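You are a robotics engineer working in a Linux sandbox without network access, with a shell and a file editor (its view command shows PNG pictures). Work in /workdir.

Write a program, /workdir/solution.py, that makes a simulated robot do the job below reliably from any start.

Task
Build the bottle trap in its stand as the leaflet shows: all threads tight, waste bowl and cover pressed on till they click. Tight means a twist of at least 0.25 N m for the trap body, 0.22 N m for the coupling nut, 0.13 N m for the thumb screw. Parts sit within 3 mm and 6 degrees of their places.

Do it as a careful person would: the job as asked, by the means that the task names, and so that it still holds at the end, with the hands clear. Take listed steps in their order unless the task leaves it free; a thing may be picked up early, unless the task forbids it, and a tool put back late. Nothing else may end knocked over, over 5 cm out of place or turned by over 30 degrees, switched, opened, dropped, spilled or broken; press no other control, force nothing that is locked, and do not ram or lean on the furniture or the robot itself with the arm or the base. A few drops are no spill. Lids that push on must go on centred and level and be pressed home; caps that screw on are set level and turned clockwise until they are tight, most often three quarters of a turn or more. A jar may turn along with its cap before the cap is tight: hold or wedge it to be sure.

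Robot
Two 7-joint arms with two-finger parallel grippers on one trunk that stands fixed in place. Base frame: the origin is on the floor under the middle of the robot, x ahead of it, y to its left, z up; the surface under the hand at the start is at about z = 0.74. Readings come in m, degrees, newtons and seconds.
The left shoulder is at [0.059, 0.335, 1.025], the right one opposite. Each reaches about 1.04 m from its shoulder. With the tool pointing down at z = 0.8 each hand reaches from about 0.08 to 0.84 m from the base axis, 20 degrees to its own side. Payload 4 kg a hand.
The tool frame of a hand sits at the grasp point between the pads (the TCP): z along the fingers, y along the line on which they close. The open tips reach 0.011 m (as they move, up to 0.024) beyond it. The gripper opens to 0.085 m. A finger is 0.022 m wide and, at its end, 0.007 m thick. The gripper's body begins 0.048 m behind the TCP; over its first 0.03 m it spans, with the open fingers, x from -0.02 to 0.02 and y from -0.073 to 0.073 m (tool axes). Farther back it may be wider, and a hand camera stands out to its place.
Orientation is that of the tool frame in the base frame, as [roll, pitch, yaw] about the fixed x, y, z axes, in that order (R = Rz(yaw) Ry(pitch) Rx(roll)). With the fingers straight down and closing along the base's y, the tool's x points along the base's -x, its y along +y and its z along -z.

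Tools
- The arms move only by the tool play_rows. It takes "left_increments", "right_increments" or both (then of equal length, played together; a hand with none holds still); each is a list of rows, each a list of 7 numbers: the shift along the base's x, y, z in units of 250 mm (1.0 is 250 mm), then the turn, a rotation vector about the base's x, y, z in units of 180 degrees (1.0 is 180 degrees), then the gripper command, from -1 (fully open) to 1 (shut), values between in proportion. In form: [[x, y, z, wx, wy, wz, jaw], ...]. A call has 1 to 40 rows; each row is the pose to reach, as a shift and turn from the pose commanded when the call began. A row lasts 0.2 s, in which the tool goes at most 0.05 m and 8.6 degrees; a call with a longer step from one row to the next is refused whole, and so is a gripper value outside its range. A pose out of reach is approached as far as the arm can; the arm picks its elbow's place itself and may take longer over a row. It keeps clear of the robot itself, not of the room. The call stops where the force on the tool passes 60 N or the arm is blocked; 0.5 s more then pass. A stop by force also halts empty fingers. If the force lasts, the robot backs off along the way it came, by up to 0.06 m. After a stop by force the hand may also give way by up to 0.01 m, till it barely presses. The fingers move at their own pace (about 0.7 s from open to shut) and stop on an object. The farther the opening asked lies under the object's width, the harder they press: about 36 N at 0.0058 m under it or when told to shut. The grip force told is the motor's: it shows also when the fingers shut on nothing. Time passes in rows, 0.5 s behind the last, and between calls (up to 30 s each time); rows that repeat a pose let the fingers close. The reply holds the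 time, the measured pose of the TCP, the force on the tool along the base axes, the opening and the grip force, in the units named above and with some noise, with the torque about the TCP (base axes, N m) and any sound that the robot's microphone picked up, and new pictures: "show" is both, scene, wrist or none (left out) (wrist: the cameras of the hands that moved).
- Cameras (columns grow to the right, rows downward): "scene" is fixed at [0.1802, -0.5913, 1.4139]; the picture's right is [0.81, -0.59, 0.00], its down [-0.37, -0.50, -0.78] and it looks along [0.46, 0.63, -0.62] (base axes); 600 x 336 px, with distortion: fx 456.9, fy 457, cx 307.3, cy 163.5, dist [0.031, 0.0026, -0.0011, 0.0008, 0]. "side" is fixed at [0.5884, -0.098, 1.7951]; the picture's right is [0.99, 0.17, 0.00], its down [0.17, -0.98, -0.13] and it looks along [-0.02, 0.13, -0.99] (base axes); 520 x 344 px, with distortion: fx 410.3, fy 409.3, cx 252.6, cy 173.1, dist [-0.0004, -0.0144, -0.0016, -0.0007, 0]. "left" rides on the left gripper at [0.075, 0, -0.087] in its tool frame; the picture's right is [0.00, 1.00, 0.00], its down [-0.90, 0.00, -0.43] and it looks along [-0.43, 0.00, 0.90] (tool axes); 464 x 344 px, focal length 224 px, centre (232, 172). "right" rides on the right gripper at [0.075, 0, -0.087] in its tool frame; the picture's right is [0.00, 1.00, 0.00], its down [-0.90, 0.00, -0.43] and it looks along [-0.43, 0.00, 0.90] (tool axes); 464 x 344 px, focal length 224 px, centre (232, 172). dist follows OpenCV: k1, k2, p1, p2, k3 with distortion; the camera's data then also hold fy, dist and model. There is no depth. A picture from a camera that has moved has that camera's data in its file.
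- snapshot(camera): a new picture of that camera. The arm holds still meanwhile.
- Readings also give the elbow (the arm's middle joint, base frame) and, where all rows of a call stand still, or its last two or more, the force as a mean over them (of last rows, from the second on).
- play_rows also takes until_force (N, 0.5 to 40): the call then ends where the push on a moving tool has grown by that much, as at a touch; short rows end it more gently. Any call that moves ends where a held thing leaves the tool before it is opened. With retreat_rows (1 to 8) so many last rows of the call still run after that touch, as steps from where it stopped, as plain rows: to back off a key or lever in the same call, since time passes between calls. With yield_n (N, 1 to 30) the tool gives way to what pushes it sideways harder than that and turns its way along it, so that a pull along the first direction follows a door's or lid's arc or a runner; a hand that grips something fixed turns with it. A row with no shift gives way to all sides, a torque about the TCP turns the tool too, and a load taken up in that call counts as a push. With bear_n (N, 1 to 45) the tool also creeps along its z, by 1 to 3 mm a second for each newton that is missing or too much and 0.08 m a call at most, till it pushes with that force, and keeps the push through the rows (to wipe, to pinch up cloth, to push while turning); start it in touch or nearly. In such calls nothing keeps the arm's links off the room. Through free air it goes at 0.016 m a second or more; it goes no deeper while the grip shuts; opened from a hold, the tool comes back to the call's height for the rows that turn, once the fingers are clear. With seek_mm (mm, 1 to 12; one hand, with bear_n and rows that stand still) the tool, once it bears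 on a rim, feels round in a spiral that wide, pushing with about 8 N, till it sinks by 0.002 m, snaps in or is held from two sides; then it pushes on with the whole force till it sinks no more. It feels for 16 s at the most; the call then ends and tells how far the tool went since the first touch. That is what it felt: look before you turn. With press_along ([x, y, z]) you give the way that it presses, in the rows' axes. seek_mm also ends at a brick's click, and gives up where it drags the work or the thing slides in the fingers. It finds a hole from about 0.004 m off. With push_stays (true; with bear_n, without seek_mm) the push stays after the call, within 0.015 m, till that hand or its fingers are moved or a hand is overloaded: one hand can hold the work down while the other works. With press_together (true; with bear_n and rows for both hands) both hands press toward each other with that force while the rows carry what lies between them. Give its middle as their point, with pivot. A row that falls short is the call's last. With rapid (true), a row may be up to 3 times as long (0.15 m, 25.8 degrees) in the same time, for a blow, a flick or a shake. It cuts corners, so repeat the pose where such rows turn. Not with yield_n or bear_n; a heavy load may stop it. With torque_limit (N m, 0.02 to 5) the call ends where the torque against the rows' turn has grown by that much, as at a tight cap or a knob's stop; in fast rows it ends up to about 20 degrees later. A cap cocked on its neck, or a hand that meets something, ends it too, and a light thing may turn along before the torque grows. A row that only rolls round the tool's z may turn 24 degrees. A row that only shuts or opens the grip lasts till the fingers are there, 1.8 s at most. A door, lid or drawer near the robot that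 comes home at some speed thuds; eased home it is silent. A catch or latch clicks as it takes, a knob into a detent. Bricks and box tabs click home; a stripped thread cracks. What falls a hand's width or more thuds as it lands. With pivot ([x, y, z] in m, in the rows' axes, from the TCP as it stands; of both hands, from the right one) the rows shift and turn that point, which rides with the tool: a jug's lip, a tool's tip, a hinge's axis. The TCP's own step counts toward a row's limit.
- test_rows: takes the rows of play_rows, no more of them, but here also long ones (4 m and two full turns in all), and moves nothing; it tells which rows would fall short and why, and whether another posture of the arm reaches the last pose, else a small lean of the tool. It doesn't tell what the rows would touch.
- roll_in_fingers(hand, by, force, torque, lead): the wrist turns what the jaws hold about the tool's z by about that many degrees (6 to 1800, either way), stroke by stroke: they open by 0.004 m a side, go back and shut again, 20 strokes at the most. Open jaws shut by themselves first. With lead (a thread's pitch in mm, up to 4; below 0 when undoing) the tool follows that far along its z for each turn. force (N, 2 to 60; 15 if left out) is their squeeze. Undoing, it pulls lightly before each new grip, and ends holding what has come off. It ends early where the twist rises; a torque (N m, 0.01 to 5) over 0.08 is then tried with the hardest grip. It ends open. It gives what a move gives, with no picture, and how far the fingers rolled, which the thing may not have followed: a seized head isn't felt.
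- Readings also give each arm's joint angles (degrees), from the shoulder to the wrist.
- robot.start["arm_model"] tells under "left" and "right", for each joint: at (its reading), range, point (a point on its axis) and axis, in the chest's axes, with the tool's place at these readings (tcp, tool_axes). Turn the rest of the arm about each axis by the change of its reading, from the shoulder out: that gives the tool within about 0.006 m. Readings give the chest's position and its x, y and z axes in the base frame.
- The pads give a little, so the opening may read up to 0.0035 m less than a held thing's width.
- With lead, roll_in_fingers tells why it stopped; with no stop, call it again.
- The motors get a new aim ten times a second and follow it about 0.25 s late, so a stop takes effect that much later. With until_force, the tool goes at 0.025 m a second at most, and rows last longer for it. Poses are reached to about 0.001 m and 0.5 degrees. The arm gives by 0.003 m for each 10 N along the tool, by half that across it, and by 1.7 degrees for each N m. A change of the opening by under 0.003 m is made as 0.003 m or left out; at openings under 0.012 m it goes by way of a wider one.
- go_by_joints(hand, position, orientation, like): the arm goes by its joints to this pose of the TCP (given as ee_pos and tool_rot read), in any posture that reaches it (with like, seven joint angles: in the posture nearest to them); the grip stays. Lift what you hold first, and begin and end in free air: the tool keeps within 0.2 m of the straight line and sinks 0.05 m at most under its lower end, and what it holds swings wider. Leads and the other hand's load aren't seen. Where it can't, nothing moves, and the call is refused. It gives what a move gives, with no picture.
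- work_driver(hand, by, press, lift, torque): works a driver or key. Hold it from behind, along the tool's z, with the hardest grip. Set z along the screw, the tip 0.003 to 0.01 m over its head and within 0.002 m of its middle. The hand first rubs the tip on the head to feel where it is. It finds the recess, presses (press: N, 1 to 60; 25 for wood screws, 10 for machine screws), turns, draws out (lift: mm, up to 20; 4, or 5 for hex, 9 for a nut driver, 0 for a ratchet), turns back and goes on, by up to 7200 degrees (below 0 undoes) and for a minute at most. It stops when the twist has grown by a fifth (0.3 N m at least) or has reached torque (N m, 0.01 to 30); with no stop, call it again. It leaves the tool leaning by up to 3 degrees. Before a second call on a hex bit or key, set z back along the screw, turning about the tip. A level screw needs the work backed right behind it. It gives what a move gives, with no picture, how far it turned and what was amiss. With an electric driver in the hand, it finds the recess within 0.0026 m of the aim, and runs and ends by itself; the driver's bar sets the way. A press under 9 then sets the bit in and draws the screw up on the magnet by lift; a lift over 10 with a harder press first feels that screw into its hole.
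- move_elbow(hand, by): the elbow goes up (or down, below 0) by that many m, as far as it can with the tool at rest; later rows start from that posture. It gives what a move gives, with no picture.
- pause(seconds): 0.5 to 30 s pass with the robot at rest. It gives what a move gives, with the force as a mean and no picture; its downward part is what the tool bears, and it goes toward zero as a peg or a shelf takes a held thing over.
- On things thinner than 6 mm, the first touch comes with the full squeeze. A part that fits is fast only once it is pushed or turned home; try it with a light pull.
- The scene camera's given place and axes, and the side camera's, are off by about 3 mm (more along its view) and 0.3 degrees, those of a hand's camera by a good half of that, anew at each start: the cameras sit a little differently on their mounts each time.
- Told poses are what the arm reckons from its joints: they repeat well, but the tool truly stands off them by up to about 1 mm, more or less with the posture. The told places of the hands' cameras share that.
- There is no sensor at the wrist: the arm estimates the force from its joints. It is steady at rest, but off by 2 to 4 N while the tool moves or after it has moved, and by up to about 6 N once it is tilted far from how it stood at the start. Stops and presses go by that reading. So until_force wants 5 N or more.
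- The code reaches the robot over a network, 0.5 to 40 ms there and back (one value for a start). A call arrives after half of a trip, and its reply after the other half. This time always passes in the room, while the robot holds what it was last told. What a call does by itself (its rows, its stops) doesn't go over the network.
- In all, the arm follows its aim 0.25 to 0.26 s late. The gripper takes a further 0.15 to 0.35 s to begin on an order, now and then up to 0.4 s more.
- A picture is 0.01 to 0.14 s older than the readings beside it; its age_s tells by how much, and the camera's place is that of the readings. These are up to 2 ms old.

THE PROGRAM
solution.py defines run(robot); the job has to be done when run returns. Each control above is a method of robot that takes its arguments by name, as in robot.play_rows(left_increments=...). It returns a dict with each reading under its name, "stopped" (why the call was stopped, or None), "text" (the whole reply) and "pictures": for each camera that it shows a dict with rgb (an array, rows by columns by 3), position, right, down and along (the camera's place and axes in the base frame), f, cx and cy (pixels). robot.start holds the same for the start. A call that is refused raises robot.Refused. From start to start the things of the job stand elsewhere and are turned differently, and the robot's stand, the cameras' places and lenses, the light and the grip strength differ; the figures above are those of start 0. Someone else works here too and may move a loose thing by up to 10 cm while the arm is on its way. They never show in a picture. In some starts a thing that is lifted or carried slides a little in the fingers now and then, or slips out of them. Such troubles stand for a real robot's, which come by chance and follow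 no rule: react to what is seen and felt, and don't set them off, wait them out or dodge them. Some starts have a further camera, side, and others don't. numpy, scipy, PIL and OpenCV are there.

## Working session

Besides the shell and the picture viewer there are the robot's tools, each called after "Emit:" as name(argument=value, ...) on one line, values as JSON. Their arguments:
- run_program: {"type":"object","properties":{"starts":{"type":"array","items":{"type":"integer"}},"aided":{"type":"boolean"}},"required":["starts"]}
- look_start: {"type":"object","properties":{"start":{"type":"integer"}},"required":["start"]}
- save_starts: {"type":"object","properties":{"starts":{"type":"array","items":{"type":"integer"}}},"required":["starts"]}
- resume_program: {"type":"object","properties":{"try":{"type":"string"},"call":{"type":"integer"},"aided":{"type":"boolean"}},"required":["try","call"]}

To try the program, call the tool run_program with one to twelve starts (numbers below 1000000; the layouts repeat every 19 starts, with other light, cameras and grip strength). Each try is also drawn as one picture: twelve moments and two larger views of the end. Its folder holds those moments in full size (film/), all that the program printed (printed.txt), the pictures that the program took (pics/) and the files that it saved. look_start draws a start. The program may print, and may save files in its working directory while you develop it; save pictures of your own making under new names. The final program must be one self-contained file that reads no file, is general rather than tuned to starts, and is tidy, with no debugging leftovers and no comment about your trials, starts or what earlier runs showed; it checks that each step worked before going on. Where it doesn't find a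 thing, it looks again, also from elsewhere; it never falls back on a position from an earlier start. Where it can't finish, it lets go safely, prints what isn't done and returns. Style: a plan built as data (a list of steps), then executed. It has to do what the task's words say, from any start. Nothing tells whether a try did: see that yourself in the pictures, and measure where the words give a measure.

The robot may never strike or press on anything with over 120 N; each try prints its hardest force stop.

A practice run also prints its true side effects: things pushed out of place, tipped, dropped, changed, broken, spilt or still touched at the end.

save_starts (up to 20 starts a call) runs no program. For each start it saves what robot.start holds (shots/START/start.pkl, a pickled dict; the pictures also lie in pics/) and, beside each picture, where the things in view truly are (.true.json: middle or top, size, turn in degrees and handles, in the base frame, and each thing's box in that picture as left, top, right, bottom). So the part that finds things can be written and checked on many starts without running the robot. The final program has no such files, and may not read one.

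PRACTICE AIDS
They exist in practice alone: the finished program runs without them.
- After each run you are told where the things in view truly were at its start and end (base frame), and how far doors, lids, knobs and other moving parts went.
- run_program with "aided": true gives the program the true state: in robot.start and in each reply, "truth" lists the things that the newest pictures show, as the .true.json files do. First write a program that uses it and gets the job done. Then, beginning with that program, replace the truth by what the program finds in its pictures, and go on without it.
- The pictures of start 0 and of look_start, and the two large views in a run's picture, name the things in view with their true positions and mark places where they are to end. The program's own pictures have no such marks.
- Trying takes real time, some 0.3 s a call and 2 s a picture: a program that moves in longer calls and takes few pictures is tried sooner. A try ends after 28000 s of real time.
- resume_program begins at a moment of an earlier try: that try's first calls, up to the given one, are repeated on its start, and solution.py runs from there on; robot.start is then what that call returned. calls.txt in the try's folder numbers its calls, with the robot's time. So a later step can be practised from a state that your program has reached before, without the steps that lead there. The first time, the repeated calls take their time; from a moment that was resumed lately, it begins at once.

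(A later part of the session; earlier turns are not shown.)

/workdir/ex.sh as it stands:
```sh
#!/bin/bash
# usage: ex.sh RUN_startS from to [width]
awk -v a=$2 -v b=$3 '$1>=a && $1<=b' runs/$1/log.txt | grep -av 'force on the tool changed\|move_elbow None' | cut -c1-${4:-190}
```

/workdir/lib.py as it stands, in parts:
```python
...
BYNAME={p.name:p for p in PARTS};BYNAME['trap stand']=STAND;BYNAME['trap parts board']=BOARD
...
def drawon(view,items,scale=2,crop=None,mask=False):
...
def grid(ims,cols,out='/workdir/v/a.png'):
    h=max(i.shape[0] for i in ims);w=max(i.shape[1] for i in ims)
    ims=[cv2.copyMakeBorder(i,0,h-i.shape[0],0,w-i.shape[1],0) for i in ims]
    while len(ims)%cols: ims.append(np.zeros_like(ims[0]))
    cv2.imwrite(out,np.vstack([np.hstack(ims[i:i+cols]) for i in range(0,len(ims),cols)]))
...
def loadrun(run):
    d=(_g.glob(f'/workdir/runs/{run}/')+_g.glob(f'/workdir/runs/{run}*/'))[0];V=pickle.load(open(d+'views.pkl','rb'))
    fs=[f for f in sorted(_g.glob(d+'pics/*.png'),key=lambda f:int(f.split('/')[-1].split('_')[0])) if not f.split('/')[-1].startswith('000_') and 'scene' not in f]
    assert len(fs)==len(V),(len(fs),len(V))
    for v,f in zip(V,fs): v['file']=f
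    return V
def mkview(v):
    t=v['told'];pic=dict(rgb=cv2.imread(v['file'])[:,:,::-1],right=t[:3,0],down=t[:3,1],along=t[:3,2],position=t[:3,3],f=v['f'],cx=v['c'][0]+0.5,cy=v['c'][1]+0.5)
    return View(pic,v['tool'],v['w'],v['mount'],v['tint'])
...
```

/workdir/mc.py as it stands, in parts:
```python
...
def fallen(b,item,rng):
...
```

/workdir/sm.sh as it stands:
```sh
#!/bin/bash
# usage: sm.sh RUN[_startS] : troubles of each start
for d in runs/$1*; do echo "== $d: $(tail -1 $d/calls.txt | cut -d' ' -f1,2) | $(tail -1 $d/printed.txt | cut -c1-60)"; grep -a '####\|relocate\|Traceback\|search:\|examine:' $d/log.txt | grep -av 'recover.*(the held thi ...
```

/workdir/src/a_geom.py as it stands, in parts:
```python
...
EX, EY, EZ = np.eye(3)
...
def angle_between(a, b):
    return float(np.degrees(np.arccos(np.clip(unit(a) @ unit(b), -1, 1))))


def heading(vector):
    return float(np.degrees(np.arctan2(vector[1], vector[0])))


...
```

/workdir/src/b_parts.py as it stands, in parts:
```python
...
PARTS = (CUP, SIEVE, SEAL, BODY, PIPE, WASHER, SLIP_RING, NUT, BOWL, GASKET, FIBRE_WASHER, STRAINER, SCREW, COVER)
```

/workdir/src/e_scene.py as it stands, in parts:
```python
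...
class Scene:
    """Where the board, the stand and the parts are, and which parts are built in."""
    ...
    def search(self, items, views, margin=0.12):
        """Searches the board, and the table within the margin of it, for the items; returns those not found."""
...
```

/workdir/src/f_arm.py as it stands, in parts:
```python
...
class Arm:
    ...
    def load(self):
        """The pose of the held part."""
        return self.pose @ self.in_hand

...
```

```bash
cd /workdir; cp -r src src_bak7; ls runs | tail -14; N=30 W=150 ./sm.sh 060_start14; N=30 W=150 ./sm.sh 060_start17
```

```text
058_start7
058_start8
059_start1
059_start12
059_start13
059_start14
059_start15
059_start7
060_start12
060_start13
060_start14
060_start16
060_start17
060_start18
== runs/060_start14: 1107 1677.0 | Stopped: the dip pipe is not where it was. Not done: place t
252 examine: False 0.49/0.58 [584.4 0.7 828.8] yaw -1.6 tilt 19.5 TRUE [584. 0.] yaw -102.0 tilt 20 z [0.814, 0.847]
252 Misplacedthe cup seal does not sit right
284 examine: True 0.67/0.58 [584.6 0.6 816.2] yaw -0.0 tilt 0.0 TRUE [585. 1.] yaw -104.0 tilt 0 z [0.816, 0.821]
284 relocate trap body, {upright: True}
284 relocate trap body, {}
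329 search: [trap body, [476.7 182.7 788.6] yaw -8.9 tilt 91.1, TRUE [491. 141.] yaw -10.0 tilt 90 z [0.741, 0.821]]
329 relocate trap body, {upright: True}
377 search: [trap body, [442.3 123.7 756.3] yaw -28.1 tilt 0.1, TRUE [443. 123.] yaw -28.0 tilt 0 z [0.756, 0.832]]
560 #### DROP pipe washer foot [585.5 -0.3 969.6] from tower 1
579 examine: False 0.03/0.62 ABSENT TRUE [526. 27.] yaw -131.0 tilt 0 z [0.776, 0.783]
593 search: [pipe washer, [524. 26. 775.8] yaw -0.0 tilt 0.0, TRUE [526. 27.] yaw -131.0 tilt 0 z [0.776, 0.783]]
655 examine: True 0.82/0.62 [585.5 1. 899.8] yaw 74.9 tilt 0.0 TRUE [586. 0.] yaw -55.0 tilt 0 z [0.9, 0.907]
706 examine: True 0.77/0.69 [585.5 0.8 906.8] yaw 29.6 tilt 0.0 TRUE [586. 0.] yaw -61.0 tilt 0 z [0.907, 0.912]
866 #### DROP waste bowl foot [498.6 -77.8 972.8] from tower 118
886 search: [waste bowl, [ 467.9 -118.3 776.5] yaw 129.9 tilt 76.0, TRUE [ 452. -132.] yaw -68.0 tilt 74 z [0.735, 0.829]]
914 TowerMovedthe dip pipe is not where it was
961 search: [waste bowl, [576.1 269.6 776.5] yaw 17.9 tilt 76.1, TRUE [569. 292.] yaw -156.0 tilt 74 z [0.74, 0.824]]
961 moved: waste bowl
991 TowerMovedthe dip pipe is not where it was
1049 TowerMovedthe dip pipe is not where it was
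== runs/060_start17: 862 1616.1 | Stopped: not to be seen: trap body. Not done: place the trap
120 #### DROP hair sieve foot [585.3 -49.3 835.7] from tower 0
140 examine: False 0.09/0.82 ABSENT TRUE [564. 17.] yaw -153.0 tilt 91 z [0.767, 0.83]
140 Misplacedthe hair sieve does not sit right
157 search: [hair sieve, [574.6 -4.7 798.1] yaw 27.2 tilt 90.1, TRUE [564. 17.] yaw -153.0 tilt 91 z [0.767, 0.83]]
185 TowerMovedthe trap cup is not where it was
277 #### DROP cup seal foot [575. 4.8 904.1] from tower 54
296 search: [cup seal, [601.8 52.5 769.1] yaw 1.3 tilt 24.2, TRUE [601. 52.] yaw -93.0 tilt 24 z [0.755, 0.79]]
351 examine: False 0.74/0.58 [587.4 -47.2 825. ] yaw -133.6 tilt 13.9 TRUE [586. -49.] yaw 134.0 tilt 14 z [0.814, 0.84]
351 Misplacedthe cup seal does not sit right
382 examine: True 0.75/0.58 [586.1 -48.4 816. ] yaw -135.0 tilt 0.0 TRUE [587. -48.] yaw 134.0 tilt 0 z [0.816, 0.821]
382 relocate trap body, {upright: True}
408 #### DROP trap body foot [671.4 302. 939.6] from tower 361
427 search: [trap body, [658.3 263.7 787.5] yaw -10.8 tilt 90.9, TRUE [670. 221.] yaw -12.0 tilt 90 z [0.736, 0.823]]
427 relocate trap body, {upright: True}
475 search: [trap body, [840.1 97.4 785.5] yaw -17.2 tilt 88.0, TRUE [709. 428.] yaw -29.0 tilt 90 z [0.725, 0.805]]
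475 relocate trap body, {upright: True}
475 relocate trap body, {}
550 not to be seen: trap body
626 not to be seen: trap body
703 not to be seen: trap body
782 not to be seen: trap body
```

```bash
cd /workdir; cat mc.py; ls *.py
```

```text
from lib import *
import sys
def load_state(run,name):
    S=pickle.load(open(f'/workdir/runs/{run}/states.pkl','rb'))
    for k,D in S.items():
        st=PLAN[D['step']]
        if st.part.name==name and st.skill is Builder.place and name in D['poses']: break
    else: return None,None
    b=Builder(FakeRobot(D['start']));nm=lambda d:{BYNAME[i]:v for i,v in d.items()}
    sc=b.scene=Scene(D['board'],D['stand']);sc.poses,sc.scores,sc.built,sc.backdrop,b.last_seen=nm(D['poses']),nm(D['scores']),[BYNAME[n] for n in D['built']],np.float64(D['backdrop']),nm(D['last'])
    return b,st
def hmap(sc,*wo):
    h=np.float32(sc.floor(sc.grid));g=h.copy()*0
    for shape,pose in [(FIXTURES,sc.board),(STAND.shape,sc.stand)]+sc.others(*wo):
        p=apply(pose,shape.cloud);np.maximum.at(g,sc.cells(p),p[:,2])
    return np.maximum(h,cv2.morphologyEx(g,cv2.MORPH_CLOSE,np.ones((3,3),np.uint8)))
def fallen(b,item,rng):
    sc=b.scene;H=hmap(sc,item);a=sc.poses[item][:2,3];t=sc.stand[:2,3]
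    for _ in range(200):
        xy=a+(t-a)*rng.random()+rng.normal(0,0.05,2)
        rests=item.rests;rest=rests[rng.integers(len(rests))] if item.is_ring or rng.random()<0.35 or len(rests)<3 else rests[1+rng.integers(len(rests)-2)]
        R0=turn(EZ,rng.uniform(0,360))@rest[:3,:3];cl=item.shape.cloud[::2]-item.shape.cloud.mean(0)
        def z(v):
            R=Rotation.from_rotvec([v[0],v[1],0],degrees=True).as_matrix()@R0;p=cl@R.T+(*xy,0)
            return (H[sc.cells(p)]-p[:,2]).max()
        v=np.zeros(2)
        for stp in (8,4,2,1):
            for _ in range(6):
                c=min([v]+[v+stp*turn(EZ,k)[:2,0] for k in range(0,360,30)],key=z)
                if c is v: break
                v=c
        R=Rotation.from_rotvec([v[0],v[1],0],degrees=True).as_matrix()@R0
        P=frame(R,np.r_[xy,z(v)]-R@item.shape.cloud.mean(0));p=apply(P,item.shape.cloud)
        if (p[:,2]-sc.floor(p)).min()<(8 if np.hypot(*v)<3 else 1.5)*MM and np.hypot(*v)<45 and sc.backdrop[sc.cells(p)].max()==0 and not sc.on_tower(P): return P,np.hypot(*v)
def simulate(b,st):
    ev=[]
    def pick(item,way): ev.append(('pick',item.name,way.hand.side,int(angle_between(way.grasp.tool[:3,2],-EZ)),round(way.grasp.width*1000)));way.hand.held=item;way.hand.in_hand=inverse(way.grasp.tool);way.hand.held_width=way.grasp.width;b.last_seen[item]=b.scene.poses.pop(item)
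    def put_down(hand,goal): b.scene.poses[hand.held]=goal;hand.held=None
    def pass_on(g,t,w,gr): t.held,g.held=g.held,None;t.in_hand=inverse(gr);t.held_width=w;ev.append('pass')
    b.pick,b.put_down,b.search,b.pass_on=pick,put_down,lambda i:None,pass_on
    try: b.fetch(st);return True,ev
    except Trouble as e: return False,ev
RUNS=['058_start0','058_start2','058_start8','058_start10','058_start11','055_start3','055_start4','055_start5','055_start6','055_start9']
if __name__=='__main__':
    names=[p.name for p in PARTS if any(a in p.name for a in sys.argv[1].split(','))] if sys.argv[1]!='all' else [p.name for p in PARTS]
    for name in names:
        out=[];t0=time.time()
        for seed in range(int(sys.argv[2])):
            rng=np.random.default_rng(seed);b,st=load_state(RUNS[seed%len(RUNS)],name)
            if not b: continue
            P,tilt=fallen(b,st.part,rng);b.scene.poses[st.part]=P;t1=time.time()
            ok,ev=simulate(b,st);out.append((ok,len(ev)))
            if not ok or len(sys.argv)>3: print('  ',name,seed,ok,'lean %.0f'%tilt,'axis %.0f'%angle_between(P[:3,2],EZ),(P[:3,3]*1000).round(),'tower %.0f'%(np.linalg.norm((P-b.scene.stand)[:2,3])*1000),'%.0fs'%(time.time()-t1),[e[1] if e!='pass' else e for e in ev],flush=True)
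        o=np.array(out);print(name,'ok %d/%d'%(o[:,0].sum(),len(o)),'picks',np.bincount(o[o[:,0]>0,1]),'%.0fs'%(time.time()-t0),flush=True)
cs.py
dev.py
devlib.py
dimfit.py
e1.py
ed1.py
edit.py
geo.py
gv.py
held.py
lib.py
log.py
mc.py
mcd.py
mont.py
q.py
q2.py
q3.py
q4.py
q5.py
s1.py
show.py
solution.py
t11.py
tab.py
u11.py
u8.py
u9.py
vis0.py
w1.py
w2.py
w3.py
w4.py
y0.py
y1.py
y2.py
y3.py
y4.py
y5.py
y6.py
```

```bash
cd /workdir; ./ex.sh 060_start14 860 1000 220 | head -60
```

```text
 864 1285.7      grip: r [ 460.2 -130.   818.7] F[-0.7  0.7  0.5] T[ 0.03 -0.09 -0.12] w 48.0 g 30
 866 1288.8    ! play_rows None heard: thud
 866 1288.8    #### DROP waste bowl foot [498.6 -77.8 972.8] from tower 118
 867 1290.1    SHORT r [ 498.4  -78.2 1034.3] F[ 0.3 -0.2  0.3] T[-0.01 -0.07 -0.1 ] w 0.0 g 25 near 5 9 [ 499.1  -78.  1034.5] gap [0.75 0.14] posture [ 0.6  80.71 -0.05] last [ 538.   -26.1 1032.1] [ 0.65 87.16  3.  ] 
 867 1290.1  recover #### Trouble('the right hand did not arrive (the held thing left the tool)')
 871 1297.0  place ==== waste bowl
 871 1297.0    search ['waste bowl']
 886 1323.2    search: [('waste bowl', '[ 467.9 -118.3  776.5] yaw 129.9 tilt 76.0', 'TRUE [ 452. -132.] yaw -68.0 tilt 74 z [0.735, 0.829]')]
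 886 1323.2    pick waste bowl left pitch 40 w 48 cost 3.8 posture [ 0.65 76.52 56.31] -> [ 0.5  32.4  71.04]
 893 1341.9      confirm: 0.66/0.70 [ 469.7 -117.6  776.4] yaw 127.2 tilt 75.8 TRUE [ 452. -132.] yaw -68.0 tilt 74 z [0.735, 0.829]
 896 1344.4      confirm: 0.66/0.70 [ 470.1 -117.2  776.4] yaw 127.4 tilt 75.7 TRUE [ 452. -132.] yaw -68.0 tilt 74 z [0.735, 0.829]
 909 1357.2      grip: l [ 422.4 -154.4  797.5] F[ 1.3 -0.1 -2. ] T[ 0.06 -0.24  0.04] w 48.4 g 30
 914 1365.4    check_held: in hand [-37.5   1.1  52.4] axis [ 36.73  -0.05 -43.98] | [555.1  47.8 969.2] yaw -150.1 tilt 0.0 TRUE [556.  47.] yaw -18.0 tilt 2 z [0.967, 1.017]
 914 1365.4  recover #### TowerMoved('the dip pipe is not where it was')
 916 1367.9    put_away waste bowl
 921 1379.8      check_held: in hand [-37.4   0.8  52.4] axis [ 36.69   0.04 -44.01] | [559.2 262.7 991.8] yaw 37.5 tilt 75.6 TRUE [544. 279.] yaw -160.0 tilt 74 z [0.95, 1.044]
 923 1384.8      feel: True l [521.5 310.4 797.5] F[ 0.1  2.2 -2.3] T[-0.32 -0.25  0.05] w 48.0 g 30 goal [520.9 310.1 792.8] foot 777.2
 923 1384.8      let_go  part [559.6 262.6 777.2] yaw 37.2 tilt 75.9
 941 1413.4  place ==== waste bowl
 941 1413.4    pick waste bowl left pitch 40 w 48 cost 3.9 posture [  0.37  33.69 -32.67] -> [ 0.5  32.69 71.41]
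 947 1429.3        search ['waste bowl']
 961 1449.0        search: [('waste bowl', '[576.1 269.6 776.5] yaw 17.9 tilt 76.1', 'TRUE [569. 292.] yaw -156.0 tilt 74 z [0.74, 0.824]')]
 961 1449.0  recover #### Trouble('moved: waste bowl')
 964 1457.8  place ==== waste bowl
 964 1457.8    pick waste bowl left pitch 60 w 48 cost 4.7 posture [  0.48  39.74 -80.5 ] -> [   0.5    59.94 -123.77]
 968 1465.5      confirm: 0.74/0.70 [576.3 269.5 776.5] yaw 18.8 tilt 76.0 TRUE [569. 292.] yaw -156.0 tilt 74 z [0.74, 0.824]
 971 1468.0      confirm: 0.71/0.70 [576.6 269.6 776.4] yaw 18.6 tilt 75.8 TRUE [569. 292.] yaw -156.0 tilt 74 z [0.74, 0.824]
 986 1481.8      grip: l [558.4 321.9 803.9] F[-0.3  0.5 -0.1] T[-0.12 -0.31 -0.04] w 47.5 g 29
 991 1490.5    check_held: in hand [-46.3  -0.2  41.3] axis [ 49.68   0.11 -28.54] | [532.6 -15.7 969.8] yaw -75.3 tilt 0.2 TRUE [533. -16.] yaw 119.0 tilt 1 z [0.968, 1.017]
 991 1490.5  recover #### TowerMoved('the dip pipe is not where it was')
 993 1493.1    put_away waste bowl
 998 1503.0      check_held: in hand [-46.1   0.4  41.6] axis [ 49.57   0.2  -28.75] | [504.  188.8 991.4] yaw 138.5 tilt 75.5 TRUE [489. 170.] yaw -38.0 tilt 74 z [0.956, 1.037]
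1000 1508.2      feel: True l [468.5 145.5 803.9] F[-0.3 -1.1 -0.5] T[ 0.21 -0.27 -0.1 ] w 47.5 g 30 goal [469.1 145.9 799.7] foot 776.5
1000 1508.2      let_go  part [504.4 188.1 776.5] yaw 138.6 tilt 75.8
```

```bash
cd /workdir; cat > u1.py <<'E'
from lib import *
import sys
run=sys.argv[1];calls=[int(a) for a in sys.argv[2].split(',')];names=sys.argv[3].split(',') if len(sys.argv)>3 else []
V=loadrun(run);ims=[]
for v in V:
    if any(abs(v['call']-c)<=0 for c in calls) or (len(calls)==2 and calls[1]<0 and calls[0]<=v['call']<=-calls[1]):
        w=mkview(v);it=[(BYNAME[n].shape,v['poses'][n]) for n in v['poses'] if any(a in n for a in names)]
        if v['held'] and names: it.append((BYNAME[v['held']].shape,v['tool']@v['in_hand']))
        im=drawon(w,it,scale=float(sys.argv[4]) if len(sys.argv)>4 else 1.4);cv2.putText(im,str(v['call']),(5,20),0,0.7,(0,0,255),2);ims.append(im)
print(len(ims),[v['call'] for v in V if abs(v['call']-calls[0])<60]);grid(ims,min(len(ims),int(sys.argv[5]) if len(sys.argv)>5 else 2))
E
python u1.py 060_start14 905,-915 pipe,nut 1.6
```

```text
1 [848, 876, 879, 882, 886, 893, 896, 914, 921, 930, 933, 937, 941, 947, 951, 954, 957, 961]
```

```bash
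cd /workdir; python u1.py 060_start14 914,991 pipe,nut 1.5
```

```text
2 [876, 879, 882, 886, 893, 896, 914, 921, 930, 933, 937, 941, 947, 951, 954, 957, 961, 968, 971]
```

View /workdir/v/a.png

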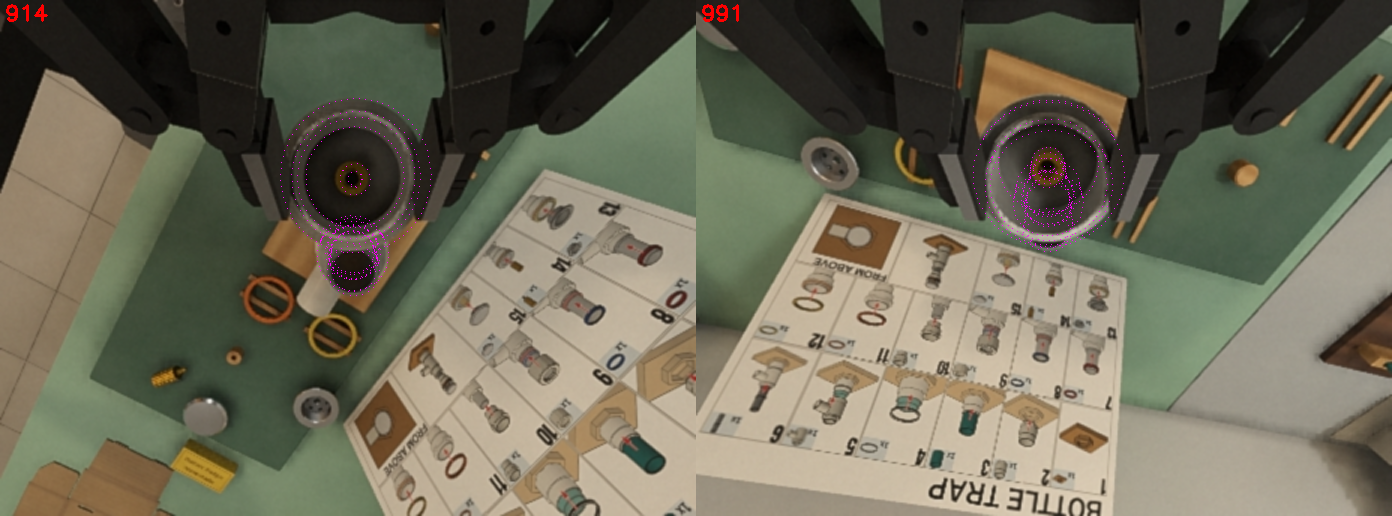

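```bash
cd /workdir; cat q5.py; python q5.py 2>&1 | tail -40 | cut -c1-200
```

```text
import re,glob,collections
picks=collections.Counter();ev=[]
for d in sorted(glob.glob('runs/0[56]*_start*')+glob.glob('runs/04[7-9]_start*')):
    try: L=open(d+'/log.txt',errors='ignore').read().split('\n')
    except: continue
    cur=None;tg=None;n=0;drop=False
    for i,l in enumerate(L):
        m=re.match(r'\s*(\d+)\s+([\d.]+)\s+(.*)',l)
        if not m: continue
        t=float(m.group(2));s=m.group(3)
        if s.startswith('pick '): cur=re.match(r'pick (.*?) (left|right)',s).group(1);tg=None;drop=False
        if s.startswith('grip:') and cur and tg is None: tg=t;picks[cur]+=1;n+=1
        if s.startswith('let_go'): tg=None;cur=None
        if 'DROP' in s: drop=True
        if tg and ('left the tool' in s and s.startswith('!') or 'has left the fingers' in s):
            if not drop and not any('DROP' in x for x in L[i:i+3]): ev.append('%s #%d %s %.1fs'%(d[5:].replace('start',''),n,cur,t-tg))
            tg=None
print(dict(picks));print('; '.join(ev))
{'trap cup': 37, 'hair sieve': 45, 'cup seal': 35, 'trap body': 69, 'dip pipe': 107, 'pipe washer': 34, 'slip ring': 34, 'coupling nut': 40, 'waste bowl': 35, 'waste gasket': 29, 'fibre washer': 25, '
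047_3 #12 waste gasket 10.2s; 047_5 #12 waste gasket 14.7s; 048_1 #10 waste gasket 16.1s; 055_1 #15 dip pipe 5.4s; 056_1 #4 trap body 1.6s; 056_1 #5 trap body 3.3s; 056_1 #16 waste cover 3.9s; 058_0 #
```

```bash
cd /workdir; ./ex.sh 060_start17 427 500 200 | head -30;  ./ex.sh 060_start13 1150 1400 200 | grep -v 'feel\|SHORT' | head -40
```

```text
 427  630.7    search: [('trap body', '[658.3 263.7 787.5] yaw -10.8 tilt 90.9', 'TRUE [670. 221.] yaw -12.0 tilt 90 z [0.736, 0.823]')]
 427  630.7    relocate ('trap body', {'upright': True})
 427  630.7      pick trap body left pitch 60 w 59 cost 7.2 posture [ 0.62 66.26 60.66] -> [  0.61  84.23 144.06]
 430  658.5        confirm: 0.73/0.74 [658.3 264.  787.6] yaw -10.8 tilt 91.0 TRUE [670. 221.] yaw -12.0 tilt 90 z [0.736, 0.823]
 433  660.7        confirm: 0.62/0.74 [658.1 264.3 787.5] yaw -11.1 tilt 91.1 TRUE [670. 221.] yaw -12.0 tilt 90 z [0.736, 0.823]
 449  675.2        grip: l [654.2 243.9 798.8] F[-0.4  0.4  4.4] T[-0.15 -0.18 -0.05] w 59.6 g 42
 456  686.0      check_held: in hand [-11.7   0.7  20.4] axis [ 49.76  -0.43 -28.41] | [582.6 241.2 903.9] yaw -29.7 tilt 0.5 TRUE [584. 241.] yaw -29.0 tilt 2 z [0.903, 0.983]
 458  691.1      feel: False l [586.8 252.9 775.3] F[-0.1 -0.7  4. ] T[ 0.14 -0.39 -0.25] w 59.6 g 41 goal [586.8 253.1 772.7] foot 755.1
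 458  691.1      let_go  part [583.8 241.2 755.1] yaw -29.8 tilt 0.4
 460  694.2      search ['trap body']
 475  714.7      search: [('trap body', '[840.1  97.4 785.5] yaw -17.2 tilt 88.0', 'TRUE [709. 428.] yaw -29.0 tilt 90 z [0.725, 0.805]')]
 475  714.7    relocate ('trap body', {'upright': True})
 475  714.7    relocate ('trap body', {})
 475  714.7    search ['trap body']
1151 1541.0    let_go  part [587.5   1.6 979.8] yaw 29.5 tilt 0.1
1167 1561.1      find_tower: shown 0.69 stand 0.79 yaw -0.5/-90.0 | waste bowl 0.47 [587.7   1.4 934.2] yaw -0.5 tilt 0.0 TRUE [587.   2.] yaw -159.0 tilt 0 z [0.934, 0.982]
1167 1561.1    examine: True 0.74/0.80 [587.7   1.4 979. ] yaw 29.5 tilt 0.0 TRUE [588.   1.] yaw 109.0 tilt 0 z [0.979, 0.983]
1167 1561.1  place ==== waste strainer
1167 1561.1    pick waste strainer right pitch 0 w 59 cost 3.6 posture [ 0.42 32.31  1.07] -> [ 0.69 91.03  2.95]
1171 1571.2      confirm: 0.74/0.82 [ 460.6 -219.1  756.2] yaw 0.0 tilt 0.1 TRUE [ 461. -219.] yaw -90.0 tilt 0 z [0.756, 0.775]
1174 1574.1      confirm: 0.76/0.82 [ 460.1 -219.3  756.2] yaw 0.0 tilt 0.2 TRUE [ 461. -219.] yaw -90.0 tilt 0 z [0.756, 0.775]
1186 1584.5      grip: r [ 460.3 -219.2  787.3] F[-0.3 -0.7  1.6] T[-0.09 -0.02  0.18] w 58.8 g 44
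1190 1590.0    check_held: in hand [-0.2 -0.2 31.1] axis [  0.07  -0.13 -57.3 ] | [ 540.   -25.7 1000.4] yaw 14.6 tilt 0.1 TRUE [541. -24.] yaw -75.0 tilt 0 z [1.0, 1.02]
1190 1590.0    find_tower: shown 0.39 stand 0.75 yaw -0.5/-90.0 | waste bowl 0.72 [586.6   0.5 933.8] yaw -0.5 tilt 0.0 TRUE [587.   2.] yaw -159.0 tilt 0 z [0.934, 0.982]
1196 1596.5    let_go  part [586.6   0.5 971.6] yaw 14.6 tilt 0.1
1200 1599.6    inspect: True 0.65 [586.2   0.5 966.7] yaw 14.6 tilt 0.6 vs [586.6   0.5 967. ] TRUE [587.   2.] yaw -73.0 tilt 0 z [0.967, 0.986]
1200 1599.6  place ==== thumb screw
1200 1599.6    pick thumb screw right pitch 60 w 18 cost 7.0 posture [  0.64  74.18 -50.84] -> [   0.48   54.03 -123.99]
1203 1604.4      confirm: 0.73/0.65 [ 626.8 -303.5  764.8] yaw -6.0 tilt 90.0 TRUE [ 630. -282.] yaw 173.0 tilt 90 z [0.754, 0.776]
1206 1607.4      confirm: 0.70/0.65 [ 626.7 -303.5  764.8] yaw -6.7 tilt 90.0 TRUE [ 630. -282.] yaw 173.0 tilt 90 z [0.754, 0.776]
1219 1618.5      grip: r [ 631.8 -258.1  784.5] F[-0.3  0.5  0.6] T[ 0.   -0.03  0.22] w 18.0 g 44
1224 1627.2    check_held: in hand [-30.2  -0.6  39.8] axis [ 49.67   0.05 -28.56] | [ 571.4  -52.5 1003.6] yaw -15.3 tilt 0.2 TRUE [573. -52.] yaw -120.0 tilt 2 z [1.003, 1.046]
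1224 1627.2    find_tower: shown 0.00 stand 0.75 yaw -0.5/-90.0 | waste strainer 0.76 [585.8   0.6 966.9] yaw 14.6 tilt 0.0 TRUE [587.   2.] yaw -73.0 tilt 0 z [0.967, 0.986]
1230 1632.8      #### DROP thumb screw foot [591.9  -0.8 984.4] from tower 6
1235 1640.2  recover #### Trouble('the thumb screw does not reach down as far as it should')
1253 1666.1      find_tower: shown 0.59 stand 0.81 yaw -0.5/-90.0 | waste strainer 0.48 [586.2   1.8 967.2] yaw 14.6 tilt 0.0 TRUE [587.   3.] yaw -74.0 tilt 0 z [0.967, 0.986]
1253 1666.1    examine: False 0.41/0.65 [578.4  -0.3 966.4] yaw -17.4 tilt 20.6 TRUE [585.   4.] yaw 176.0 tilt 57 z [0.961, 1.006]
1253 1666.1  place ==== thumb screw
1253 1666.1    pick thumb screw right pitch 40 w 18 cost 3.6 posture [ 0.6  58.84 25.22] -> [  0.5   35.35 -69.44]
1256 1672.3      confirm: 0.42/0.65 [572.5  -7.5 966.4] yaw -16.8 tilt 20.6 TRUE [585.   4.] yaw 176.0 tilt 57 z [0.961, 1.006]
1259 1674.2        search ['thumb screw']
1335 1804.4        search: [('thumb screw', '[ 626.3 -436.7  748.8] yaw -1.6 tilt 90.0', 'TRUE [585.   4.] yaw 176.0 tilt 57 z [0.961, 1.006]')]
1335 1804.4  recover #### Trouble('moved: thumb screw')
1338 1814.6  place ==== thumb screw
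1338 1814.6    pick thumb screw right pitch 60 w 18 cost 5.8 posture [  0.58  58.44 -56.65] -> [   0.48   53.9  -123.99]
1341 1818.0        search ['thumb screw']
```

```bash
cd /workdir; python q5.py | tail -1 | fold -w 200; python u1.py 060_start17 456,-476 xx 1.0 3
```

```text
047_3 #12 waste gasket 10.2s; 047_5 #12 waste gasket 14.7s; 048_1 #10 waste gasket 16.1s; 055_1 #15 dip pipe 5.4s; 056_1 #4 trap body 1.6s; 056_1 #5 trap body 3.3s; 056_1 #16 waste cover 3.9s; 058_0 #
1 trap cup 1.3s; 058_11 #12 waste bowl 7.6s; 058_7 #11 fibre washer 5.1s; 058_8 #12 waste gasket 8.2s; 059_1 #8 coupling nut 3.9s; 059_1 #11 waste gasket 1.0s; 059_13 #9 slip ring 3.4s; 059_13 #10 sli
p ring 3.4s; 059_13 #14 waste gasket 1.0s; 059_14 #8 slip ring 3.8s; 059_14 #12 waste gasket 0.9s; 059_15 #11 waste gasket 16.7s; 059_7 #7 pipe washer 3.5s; 059_7 #8 pipe washer 0.7s; 059_7 #9 pipe wa
sher 0.9s; 059_7 #10 pipe washer 14.2s
5 [417, 420, 423, 427, 430, 433, 456, 464, 467, 471, 475, 479, 483, 487, 491, 494, 497, 501, 505, 510, 513]
```

View /workdir/v/a.png

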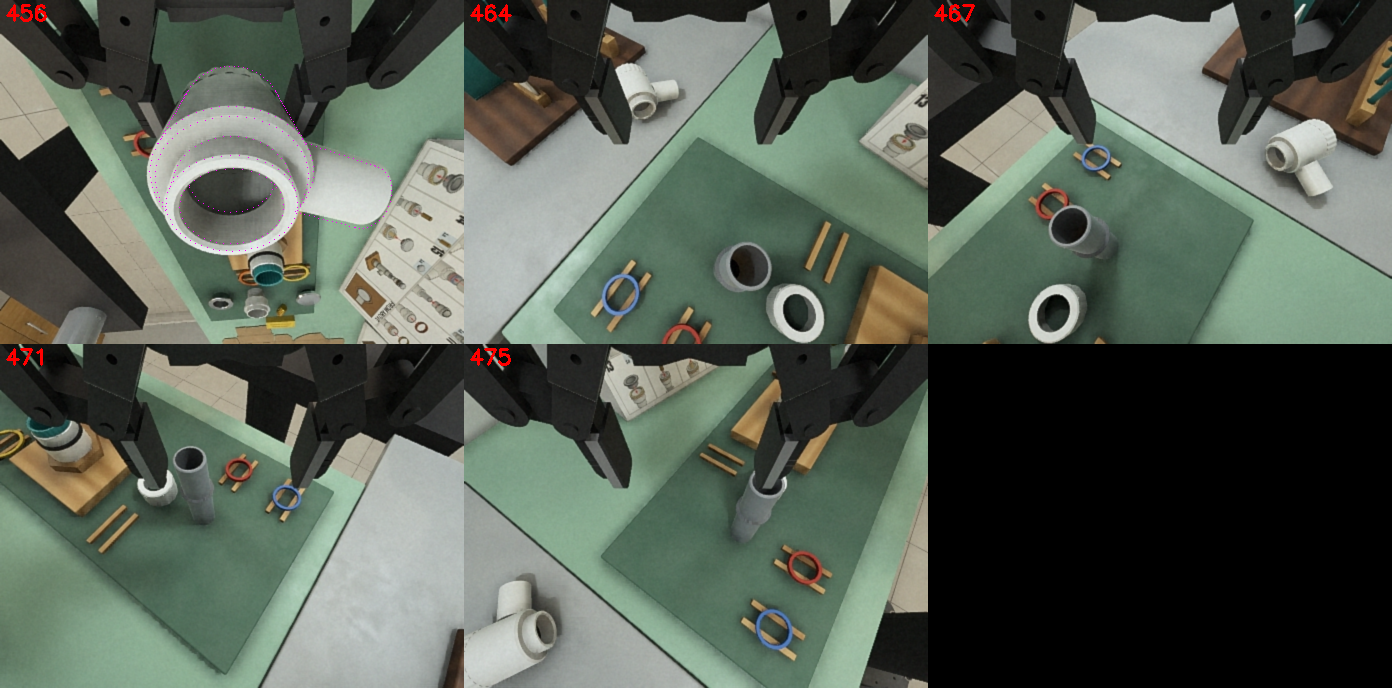

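```bash
cd /workdir; cat > u2.py <<'E'
from lib import *
import sys
def scene_at(run,call):
    V=loadrun(run);S=pickle.load(open(f'/workdir/runs/{run}/states.pkl','rb'));D=[d for k,d in S.items() if k<=call][-1]
    v=[v for v in V if v['call']<=call][-1];nm=lambda d:{BYNAME[i]:x for i,x in d.items()}
    sc=Scene(v['board'],v['stand']);sc.poses,sc.scores,sc.built,sc.backdrop=nm(v['poses']),nm(D['scores']),[BYNAME[n] for n in D['built']],np.float64(D['backdrop'])
    return V,sc
def pstr(P): return '%s yaw %.0f tilt %.0f'%((P[:3,3]*1000).round(),heading(P[:3,0]),angle_between(P[:3,2],EZ))
if __name__=='__main__':
    run,a,b,name=sys.argv[1],int(sys.argv[2]),int(sys.argv[3]),sys.argv[4];it=[p for p in PARTS if name in p.name][0]
    V,sc=scene_at(run,b);views=[mkview(v) for v in V if a<=v['call']<=b];sc.fallen.add(it)
    _so=shared_out
    def shared_out(items,finds):
        for f in sorted(finds,key=lambda f:-f[0])[:5]: print('   %.2f'%f[0],pstr(f[1]))
        return _so(items,finds)
    import lib;lib.shared_out=shared_out
    t0=time.time();print(len(views),'views; base score %.2f'%sc.scores[it],sc.search([it],views,margin=0.2),'%.0fs'%(time.time()-t0))
    t=[v for v in V if v['call']<=b][-1]['truth'][it.name];print(it in sc.poses and pstr(sc.poses[it]),'TRUE',t['centre'],t['tilt'],t['yaw'])
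E
python u2.py 060_start17 460 475 body; python u2.py 060_start13 1259 1335 screw; python u1.py 060_start13 1236,-1260 screw 1.0 3
```

```text
   0.62 [842.  97. 785.] yaw -17 tilt 88
   0.59 [854.  94. 773.] yaw -13 tilt 89
   0.59 [849.  95. 779.] yaw -4 tilt 88
   0.44 [840.  32. 774.] yaw -9 tilt 81
   0.41 [845.  24. 771.] yaw -1 tilt 91
4 views; base score 0.74 [] 13s
[840.  97. 785.] yaw -17 tilt 88 TRUE [0.709, 0.428, 0.765] 90 -29.0
   0.47 [ 626. -437.  749.] yaw -2 tilt 90
   0.44 [ 563. -390.  745.] yaw 177 tilt 81
   0.42 [ 563. -390.  749.] yaw 178 tilt 90
   0.42 [ 627. -436.  756.] yaw -1 tilt 92
   0.40 [ 563. -398.  740.] yaw -1 tilt 0
21 views; base score 0.65 [] 5s
[ 626. -437.  749.] yaw -2 tilt 90 TRUE [0.585, 0.004, 0.983] 57 176.0
5 [1190, 1200, 1203, 1206, 1224, 1244, 1248, 1253, 1256, 1259, 1263, 1266, 1269, 1273, 1278, 1281, 1284, 1288, 1293]
```

View /workdir/v/a.png

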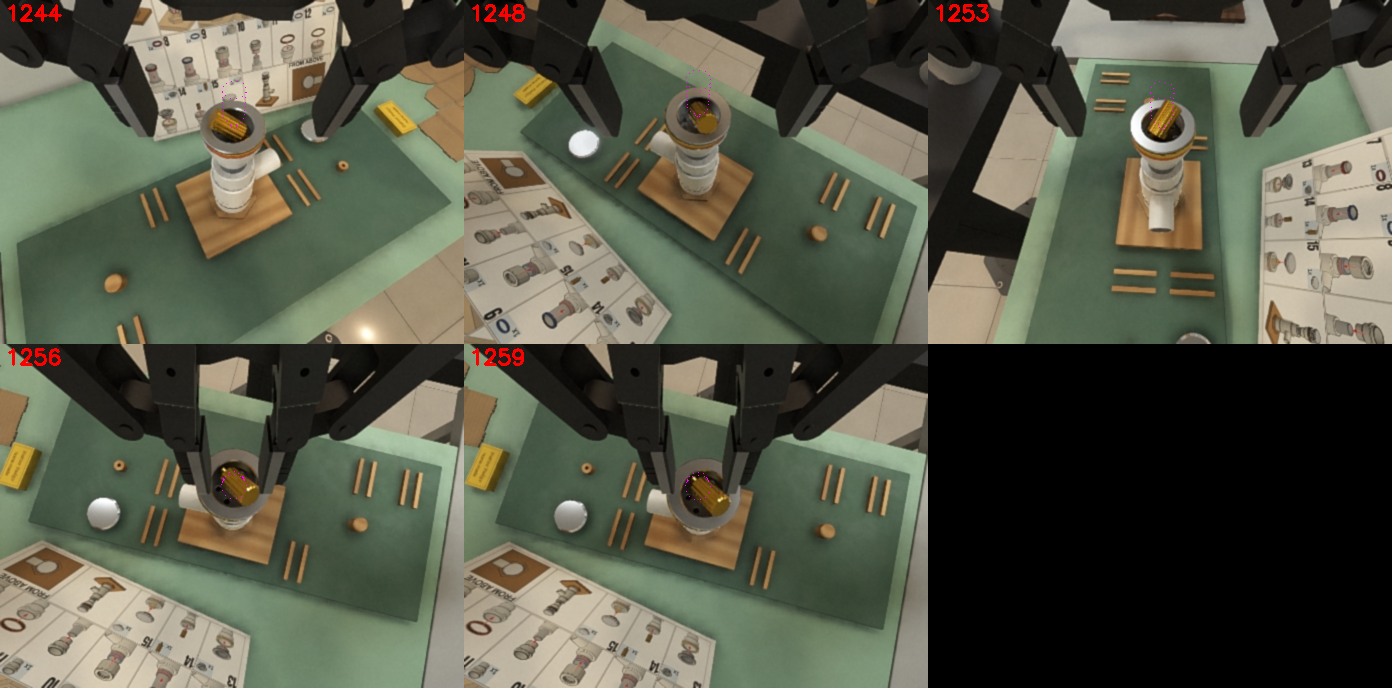

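```bash
cd /workdir; cat q4.py; N=30 W=150 ./sm.sh 060_start12 | grep -i sieve;  N=30 W=150 ./sm.sh 060_start16
```

```text
from lib import *
def surplus(item,pose,views,others,base):
    return sum(w.clarity(item.shape,pose,others)[0]-base*np.sum(w.sees(apply(pose,w.outline(item.shape,pose,others)[0]))) for w in views)
def test(run,c0,c1,name,flipped):
    V=loadrun(run);item=BYNAME[name];vs=[v for v in V if c0<=v['call']<=c1];nx=[v for v in V if v['call']>c1 and name in v['poses']][0]
    P=nx['poses'][name];views=[mkview(v) for v in vs];oth=others_of(nx,item);views=best_views(views,item,P,oth)
    Q=P@frame(turn(EX,180),EZ*item.height)
    if flipped: P,Q=Q,P
    P,Q=(fit(item.shape,p,views,LEVEL,oth) for p in (P,Q))
    print(run,c1,name,'axis %.0f'%angle_between(P[:3,2],EZ),len(views),'agree %.2f %.2f'%tuple(agreement(item,p,views,oth)[0] for p in (P,Q)),' surplus',[('%.0f'%(surplus(item,P,views,oth,b)-surplus(item,Q,views,oth,b))) for b in (0,0.1,0.2,0.3)],'of %.0f'%surplus(item,P,views,oth,0))
test('060_start12',144,159,'hair sieve',True);test('060_start12',160,173,'hair sieve',False);test('060_start12',174,186,'hair sieve',True);test('060_start12',187,199,'hair sieve',False)
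test('060_start16',124,138,'hair sieve',True);test('060_start16',188,201,'hair sieve',False);test('060_start16',250,264,'hair sieve',False)
test('060_start17',141,157,'hair sieve',False)
for r in ('060_start12','060_start13','060_start14','060_start16','059_start1','058_start8'):
    for n in ('hair sieve','coupling nut'): test(r,10,40,n,False)
test('060_start14',870,886,'waste bowl',False)
122 #### DROP hair sieve foot [585.4 0.6 836.2] from tower 0
143 Misplacedthe hair sieve does not sit right
159 search: [hair sieve, [ 515.6 -104.8 778.7] yaw 64.4 tilt 89.9, TRUE [494. -93.] yaw 64.0 tilt 90 z [0.747, 0.81]]
159 relocate hair sieve, {upright: True}
159 relocate hair sieve, {}
173 search: [hair sieve, [472.1 -84.8 778.7] yaw -114.9 tilt 90.0, TRUE [494. -93.] yaw 64.0 tilt 90 z [0.747, 0.81]]
173 relocate hair sieve, {upright: True}
173 relocate hair sieve, {}
186 search: [hair sieve, [ 516.8 -105.3 778.7] yaw 64.9 tilt 90.1, TRUE [494. -93.] yaw 64.0 tilt 90 z [0.747, 0.81]]
186 relocate hair sieve, {upright: True}
186 relocate hair sieve, {}
199 search: [hair sieve, [472. -84.9 778.7] yaw -115.0 tilt 90.1, TRUE [494. -93.] yaw 64.0 tilt 90 z [0.747, 0.81]]
199 relocate hair sieve, {upright: True}
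199 relocate hair sieve, {}
212 search: [hair sieve, [ 516.8 -105.4 778.7] yaw 64.9 tilt 90.0, TRUE [494. -93.] yaw 64.0 tilt 90 z [0.747, 0.81]]
212 relocate hair sieve, {upright: True}
212 relocate hair sieve, {}
225 search: [hair sieve, [ 516.5 -105.6 778.7] yaw 64.9 tilt 89.9, TRUE [494. -93.] yaw 64.0 tilt 90 z [0.747, 0.81]]
263 relocate hair sieve, {upright: True}
263 relocate hair sieve, {}
279 search: [hair sieve, [472.1 -84.8 778.7] yaw -115.1 tilt 90.1, TRUE [494. -93.] yaw 64.0 tilt 90 z [0.747, 0.81]]
279 no hand can get at the hair sieve
283 relocate hair sieve, {upright: True}
283 relocate hair sieve, {}
298 search: [hair sieve, [ 516.6 -105.5 778.7] yaw 64.9 tilt 90.0, TRUE [494. -93.] yaw 64.0 tilt 90 z [0.747, 0.81]]
== runs/060_start16: 1379 1925.3 | Stopped: the fingers missed the thumb screw. Not done: place
78 #### DROP trap cup foot [585.5 53. 797.9] from tower 1
98 examine: True 0.59/0.74 [585.6 52.3 775.7] yaw 60.2 tilt 0.0 TRUE [586. 51.] yaw -90.0 tilt 0 z [0.776, 0.834]
119 #### DROP hair sieve foot [545.6 148.4 902.8] from tower 104
138 search: [hair sieve, [551.2 183.8 805.2] yaw 2.3 tilt 179.9, TRUE [552. 182.] yaw -93.0 tilt 0 z [0.756, 0.805]]
138 turn_over #### hair sieve
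201 search: [hair sieve, [ 462.6 -135.2 805.2] yaw -0.9 tilt 180.0, TRUE [ 463. -135.] yaw -145.0 tilt 180 z [0.756, 0.805]]
201 turn_over #### hair sieve
264 search: [hair sieve, [462.9 194.6 756.2] yaw 0.3 tilt 0.0, TRUE [463. 193.] yaw 53.0 tilt 0 z [0.756, 0.805]]
321 #### DROP cup seal foot [532.4 38.4 904. ] from tower 54
340 search: [cup seal, [539.8 138.9 771.1] yaw -2.9 tilt 30.7, TRUE [540. 139.] yaw 129.0 tilt 149 z [0.75, 0.796]]
404 examine: False 0.44/0.54 [584.9 51.8 827.6] yaw 136.4 tilt 21.1 TRUE [585. 50.] yaw -109.0 tilt 159 z [0.814, 0.845]
404 Misplacedthe cup seal does not sit right
435 examine: True 0.72/0.54 [585. 51.4 816.1] yaw 135.0 tilt 0.0 TRUE [585. 51.] yaw -111.0 tilt 180 z [0.816, 0.821]
435 relocate trap body, {upright: True}
484 search: [trap body, [523.1 333.3 756.3] yaw 0.6 tilt 0.1, TRUE [524. 332.] yaw 1.0 tilt 0 z [0.756, 0.832]]
644 #### DROP dip pipe foot [585.7 52.4 899. ] from tower 0
663 examine: True 0.29/0.51 [586. 52.8 825.1] yaw -30.0 tilt 0.0 TRUE [586. 51.] yaw 48.0 tilt 0 z [0.825, 0.952]
713 examine: True 0.78/0.60 [585.9 52.5 899.7] yaw -15.1 tilt 0.0 TRUE [586. 51.] yaw -113.0 tilt 0 z [0.9, 0.907]
729 #### DROP slip ring foot [514. 165.4 972.2] from tower 134
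748 search: [slip ring, [506.4 189.5 756.2] yaw 0.0 tilt 0.0, TRUE [507. 188.] yaw -138.0 tilt 0 z [0.756, 0.761]]
795 examine: True 0.75/0.67 [586.4 52.6 906.7] yaw 30.1 tilt 0.0 TRUE [587. 51.] yaw -108.0 tilt 0 z [0.907, 0.912]
819 #### DROP coupling nut foot [571.2 401.5 926.2] from tower 349
838 search: [coupling nut, [571.9 402.5 756.2] yaw -6.3 tilt 0.1, TRUE [572. 402.] yaw 1.0 tilt 0 z [0.756, 0.785]]
1011 #### DROP waste bowl foot [586.5 52.2 955.6] from tower 0
1034 examine: True 0.44/0.71 [586.4 51.4 934.9] yaw 14.8 tilt 0.0 TRUE [587. 50.] yaw 43.0 tilt 0 z [0.935, 0.983]
1081 #### DROP waste gasket foot [587. 51.9 989.9] from tower 0
1100 examine: True 0.59/0.79 [586.9 51.9 974.1] yaw 14.9 tilt 0.0 TRUE [587. 51.] yaw -70.0 tilt 0 z [0.974, 0.979]
1152 examine: True 0.75/0.80 [586.2 50.7 978.9] yaw -45.0 tilt 0.0 TRUE [587. 51.] yaw -135.0 tilt 0 z [0.979, 0.983]
1193 it fell short
1197 it fell short
```

```bash
cd /workdir; sed -i 's/for b in (0,0.1,0.2,0.3)/for b in (0.2,0.3,0.4,0.5)/' q4.py; python q4.py 2>&1 | cut -c1-150 | grep -v nut; python u1.py 060_start16 188,-201 xx 1.5 2
```

```text
060_start12 159 hair sieve axis 90 4 agree 0.79 0.79  surplus ['29', '23', '17', '11'] of 269
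060_start12 173 hair sieve axis 90 4 agree 0.83 0.81  surplus ['33', '29', '25', '21'] of 354
060_start12 186 hair sieve axis 90 4 agree 0.81 0.81  surplus ['-19', '-15', '-11', '-8'] of 304
060_start12 199 hair sieve axis 90 4 agree 0.83 0.81  surplus ['34', '30', '25', '21'] of 354
060_start16 138 hair sieve axis 0 4 agree 0.77 0.83  surplus ['148', '126', '104', '81'] of 484
060_start16 201 hair sieve axis 180 4 agree 0.86 0.68  surplus ['2', '25', '48', '70'] of 310
060_start16 264 hair sieve axis 0 4 agree 0.77 0.84  surplus ['146', '124', '101', '78'] of 490
060_start17 157 hair sieve axis 90 4 agree 0.81 0.83  surplus ['-57', '-48', '-39', '-30'] of 292
060_start12 40 hair sieve axis 0 4 agree 0.73 0.76  surplus ['129', '106', '84', '61'] of 431
060_start13 40 hair sieve axis 0 4 agree 0.66 0.70  surplus ['105', '85', '65', '45'] of 363
060_start14 40 hair sieve axis 0 4 agree 0.69 0.77  surplus ['114', '91', '69', '46'] of 425
060_start16 40 hair sieve axis 0 4 agree 0.73 0.78  surplus ['107', '85', '63', '41'] of 415
059_start1 40 hair sieve axis 0 4 agree 0.58 0.61  surplus ['80', '59', '38', '17'] of 328
058_start8 40 hair sieve axis 0 4 agree 0.78 0.84  surplus ['142', '119', '96', '73'] of 480
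060_start14 886 waste bowl axis 76 4 agree 0.68 0.45  surplus ['276', '280', '284', '288'] of 560
4 [131, 134, 138, 142, 145, 163, 183, 191, 194, 197, 201, 205, 208, 231, 246]
```

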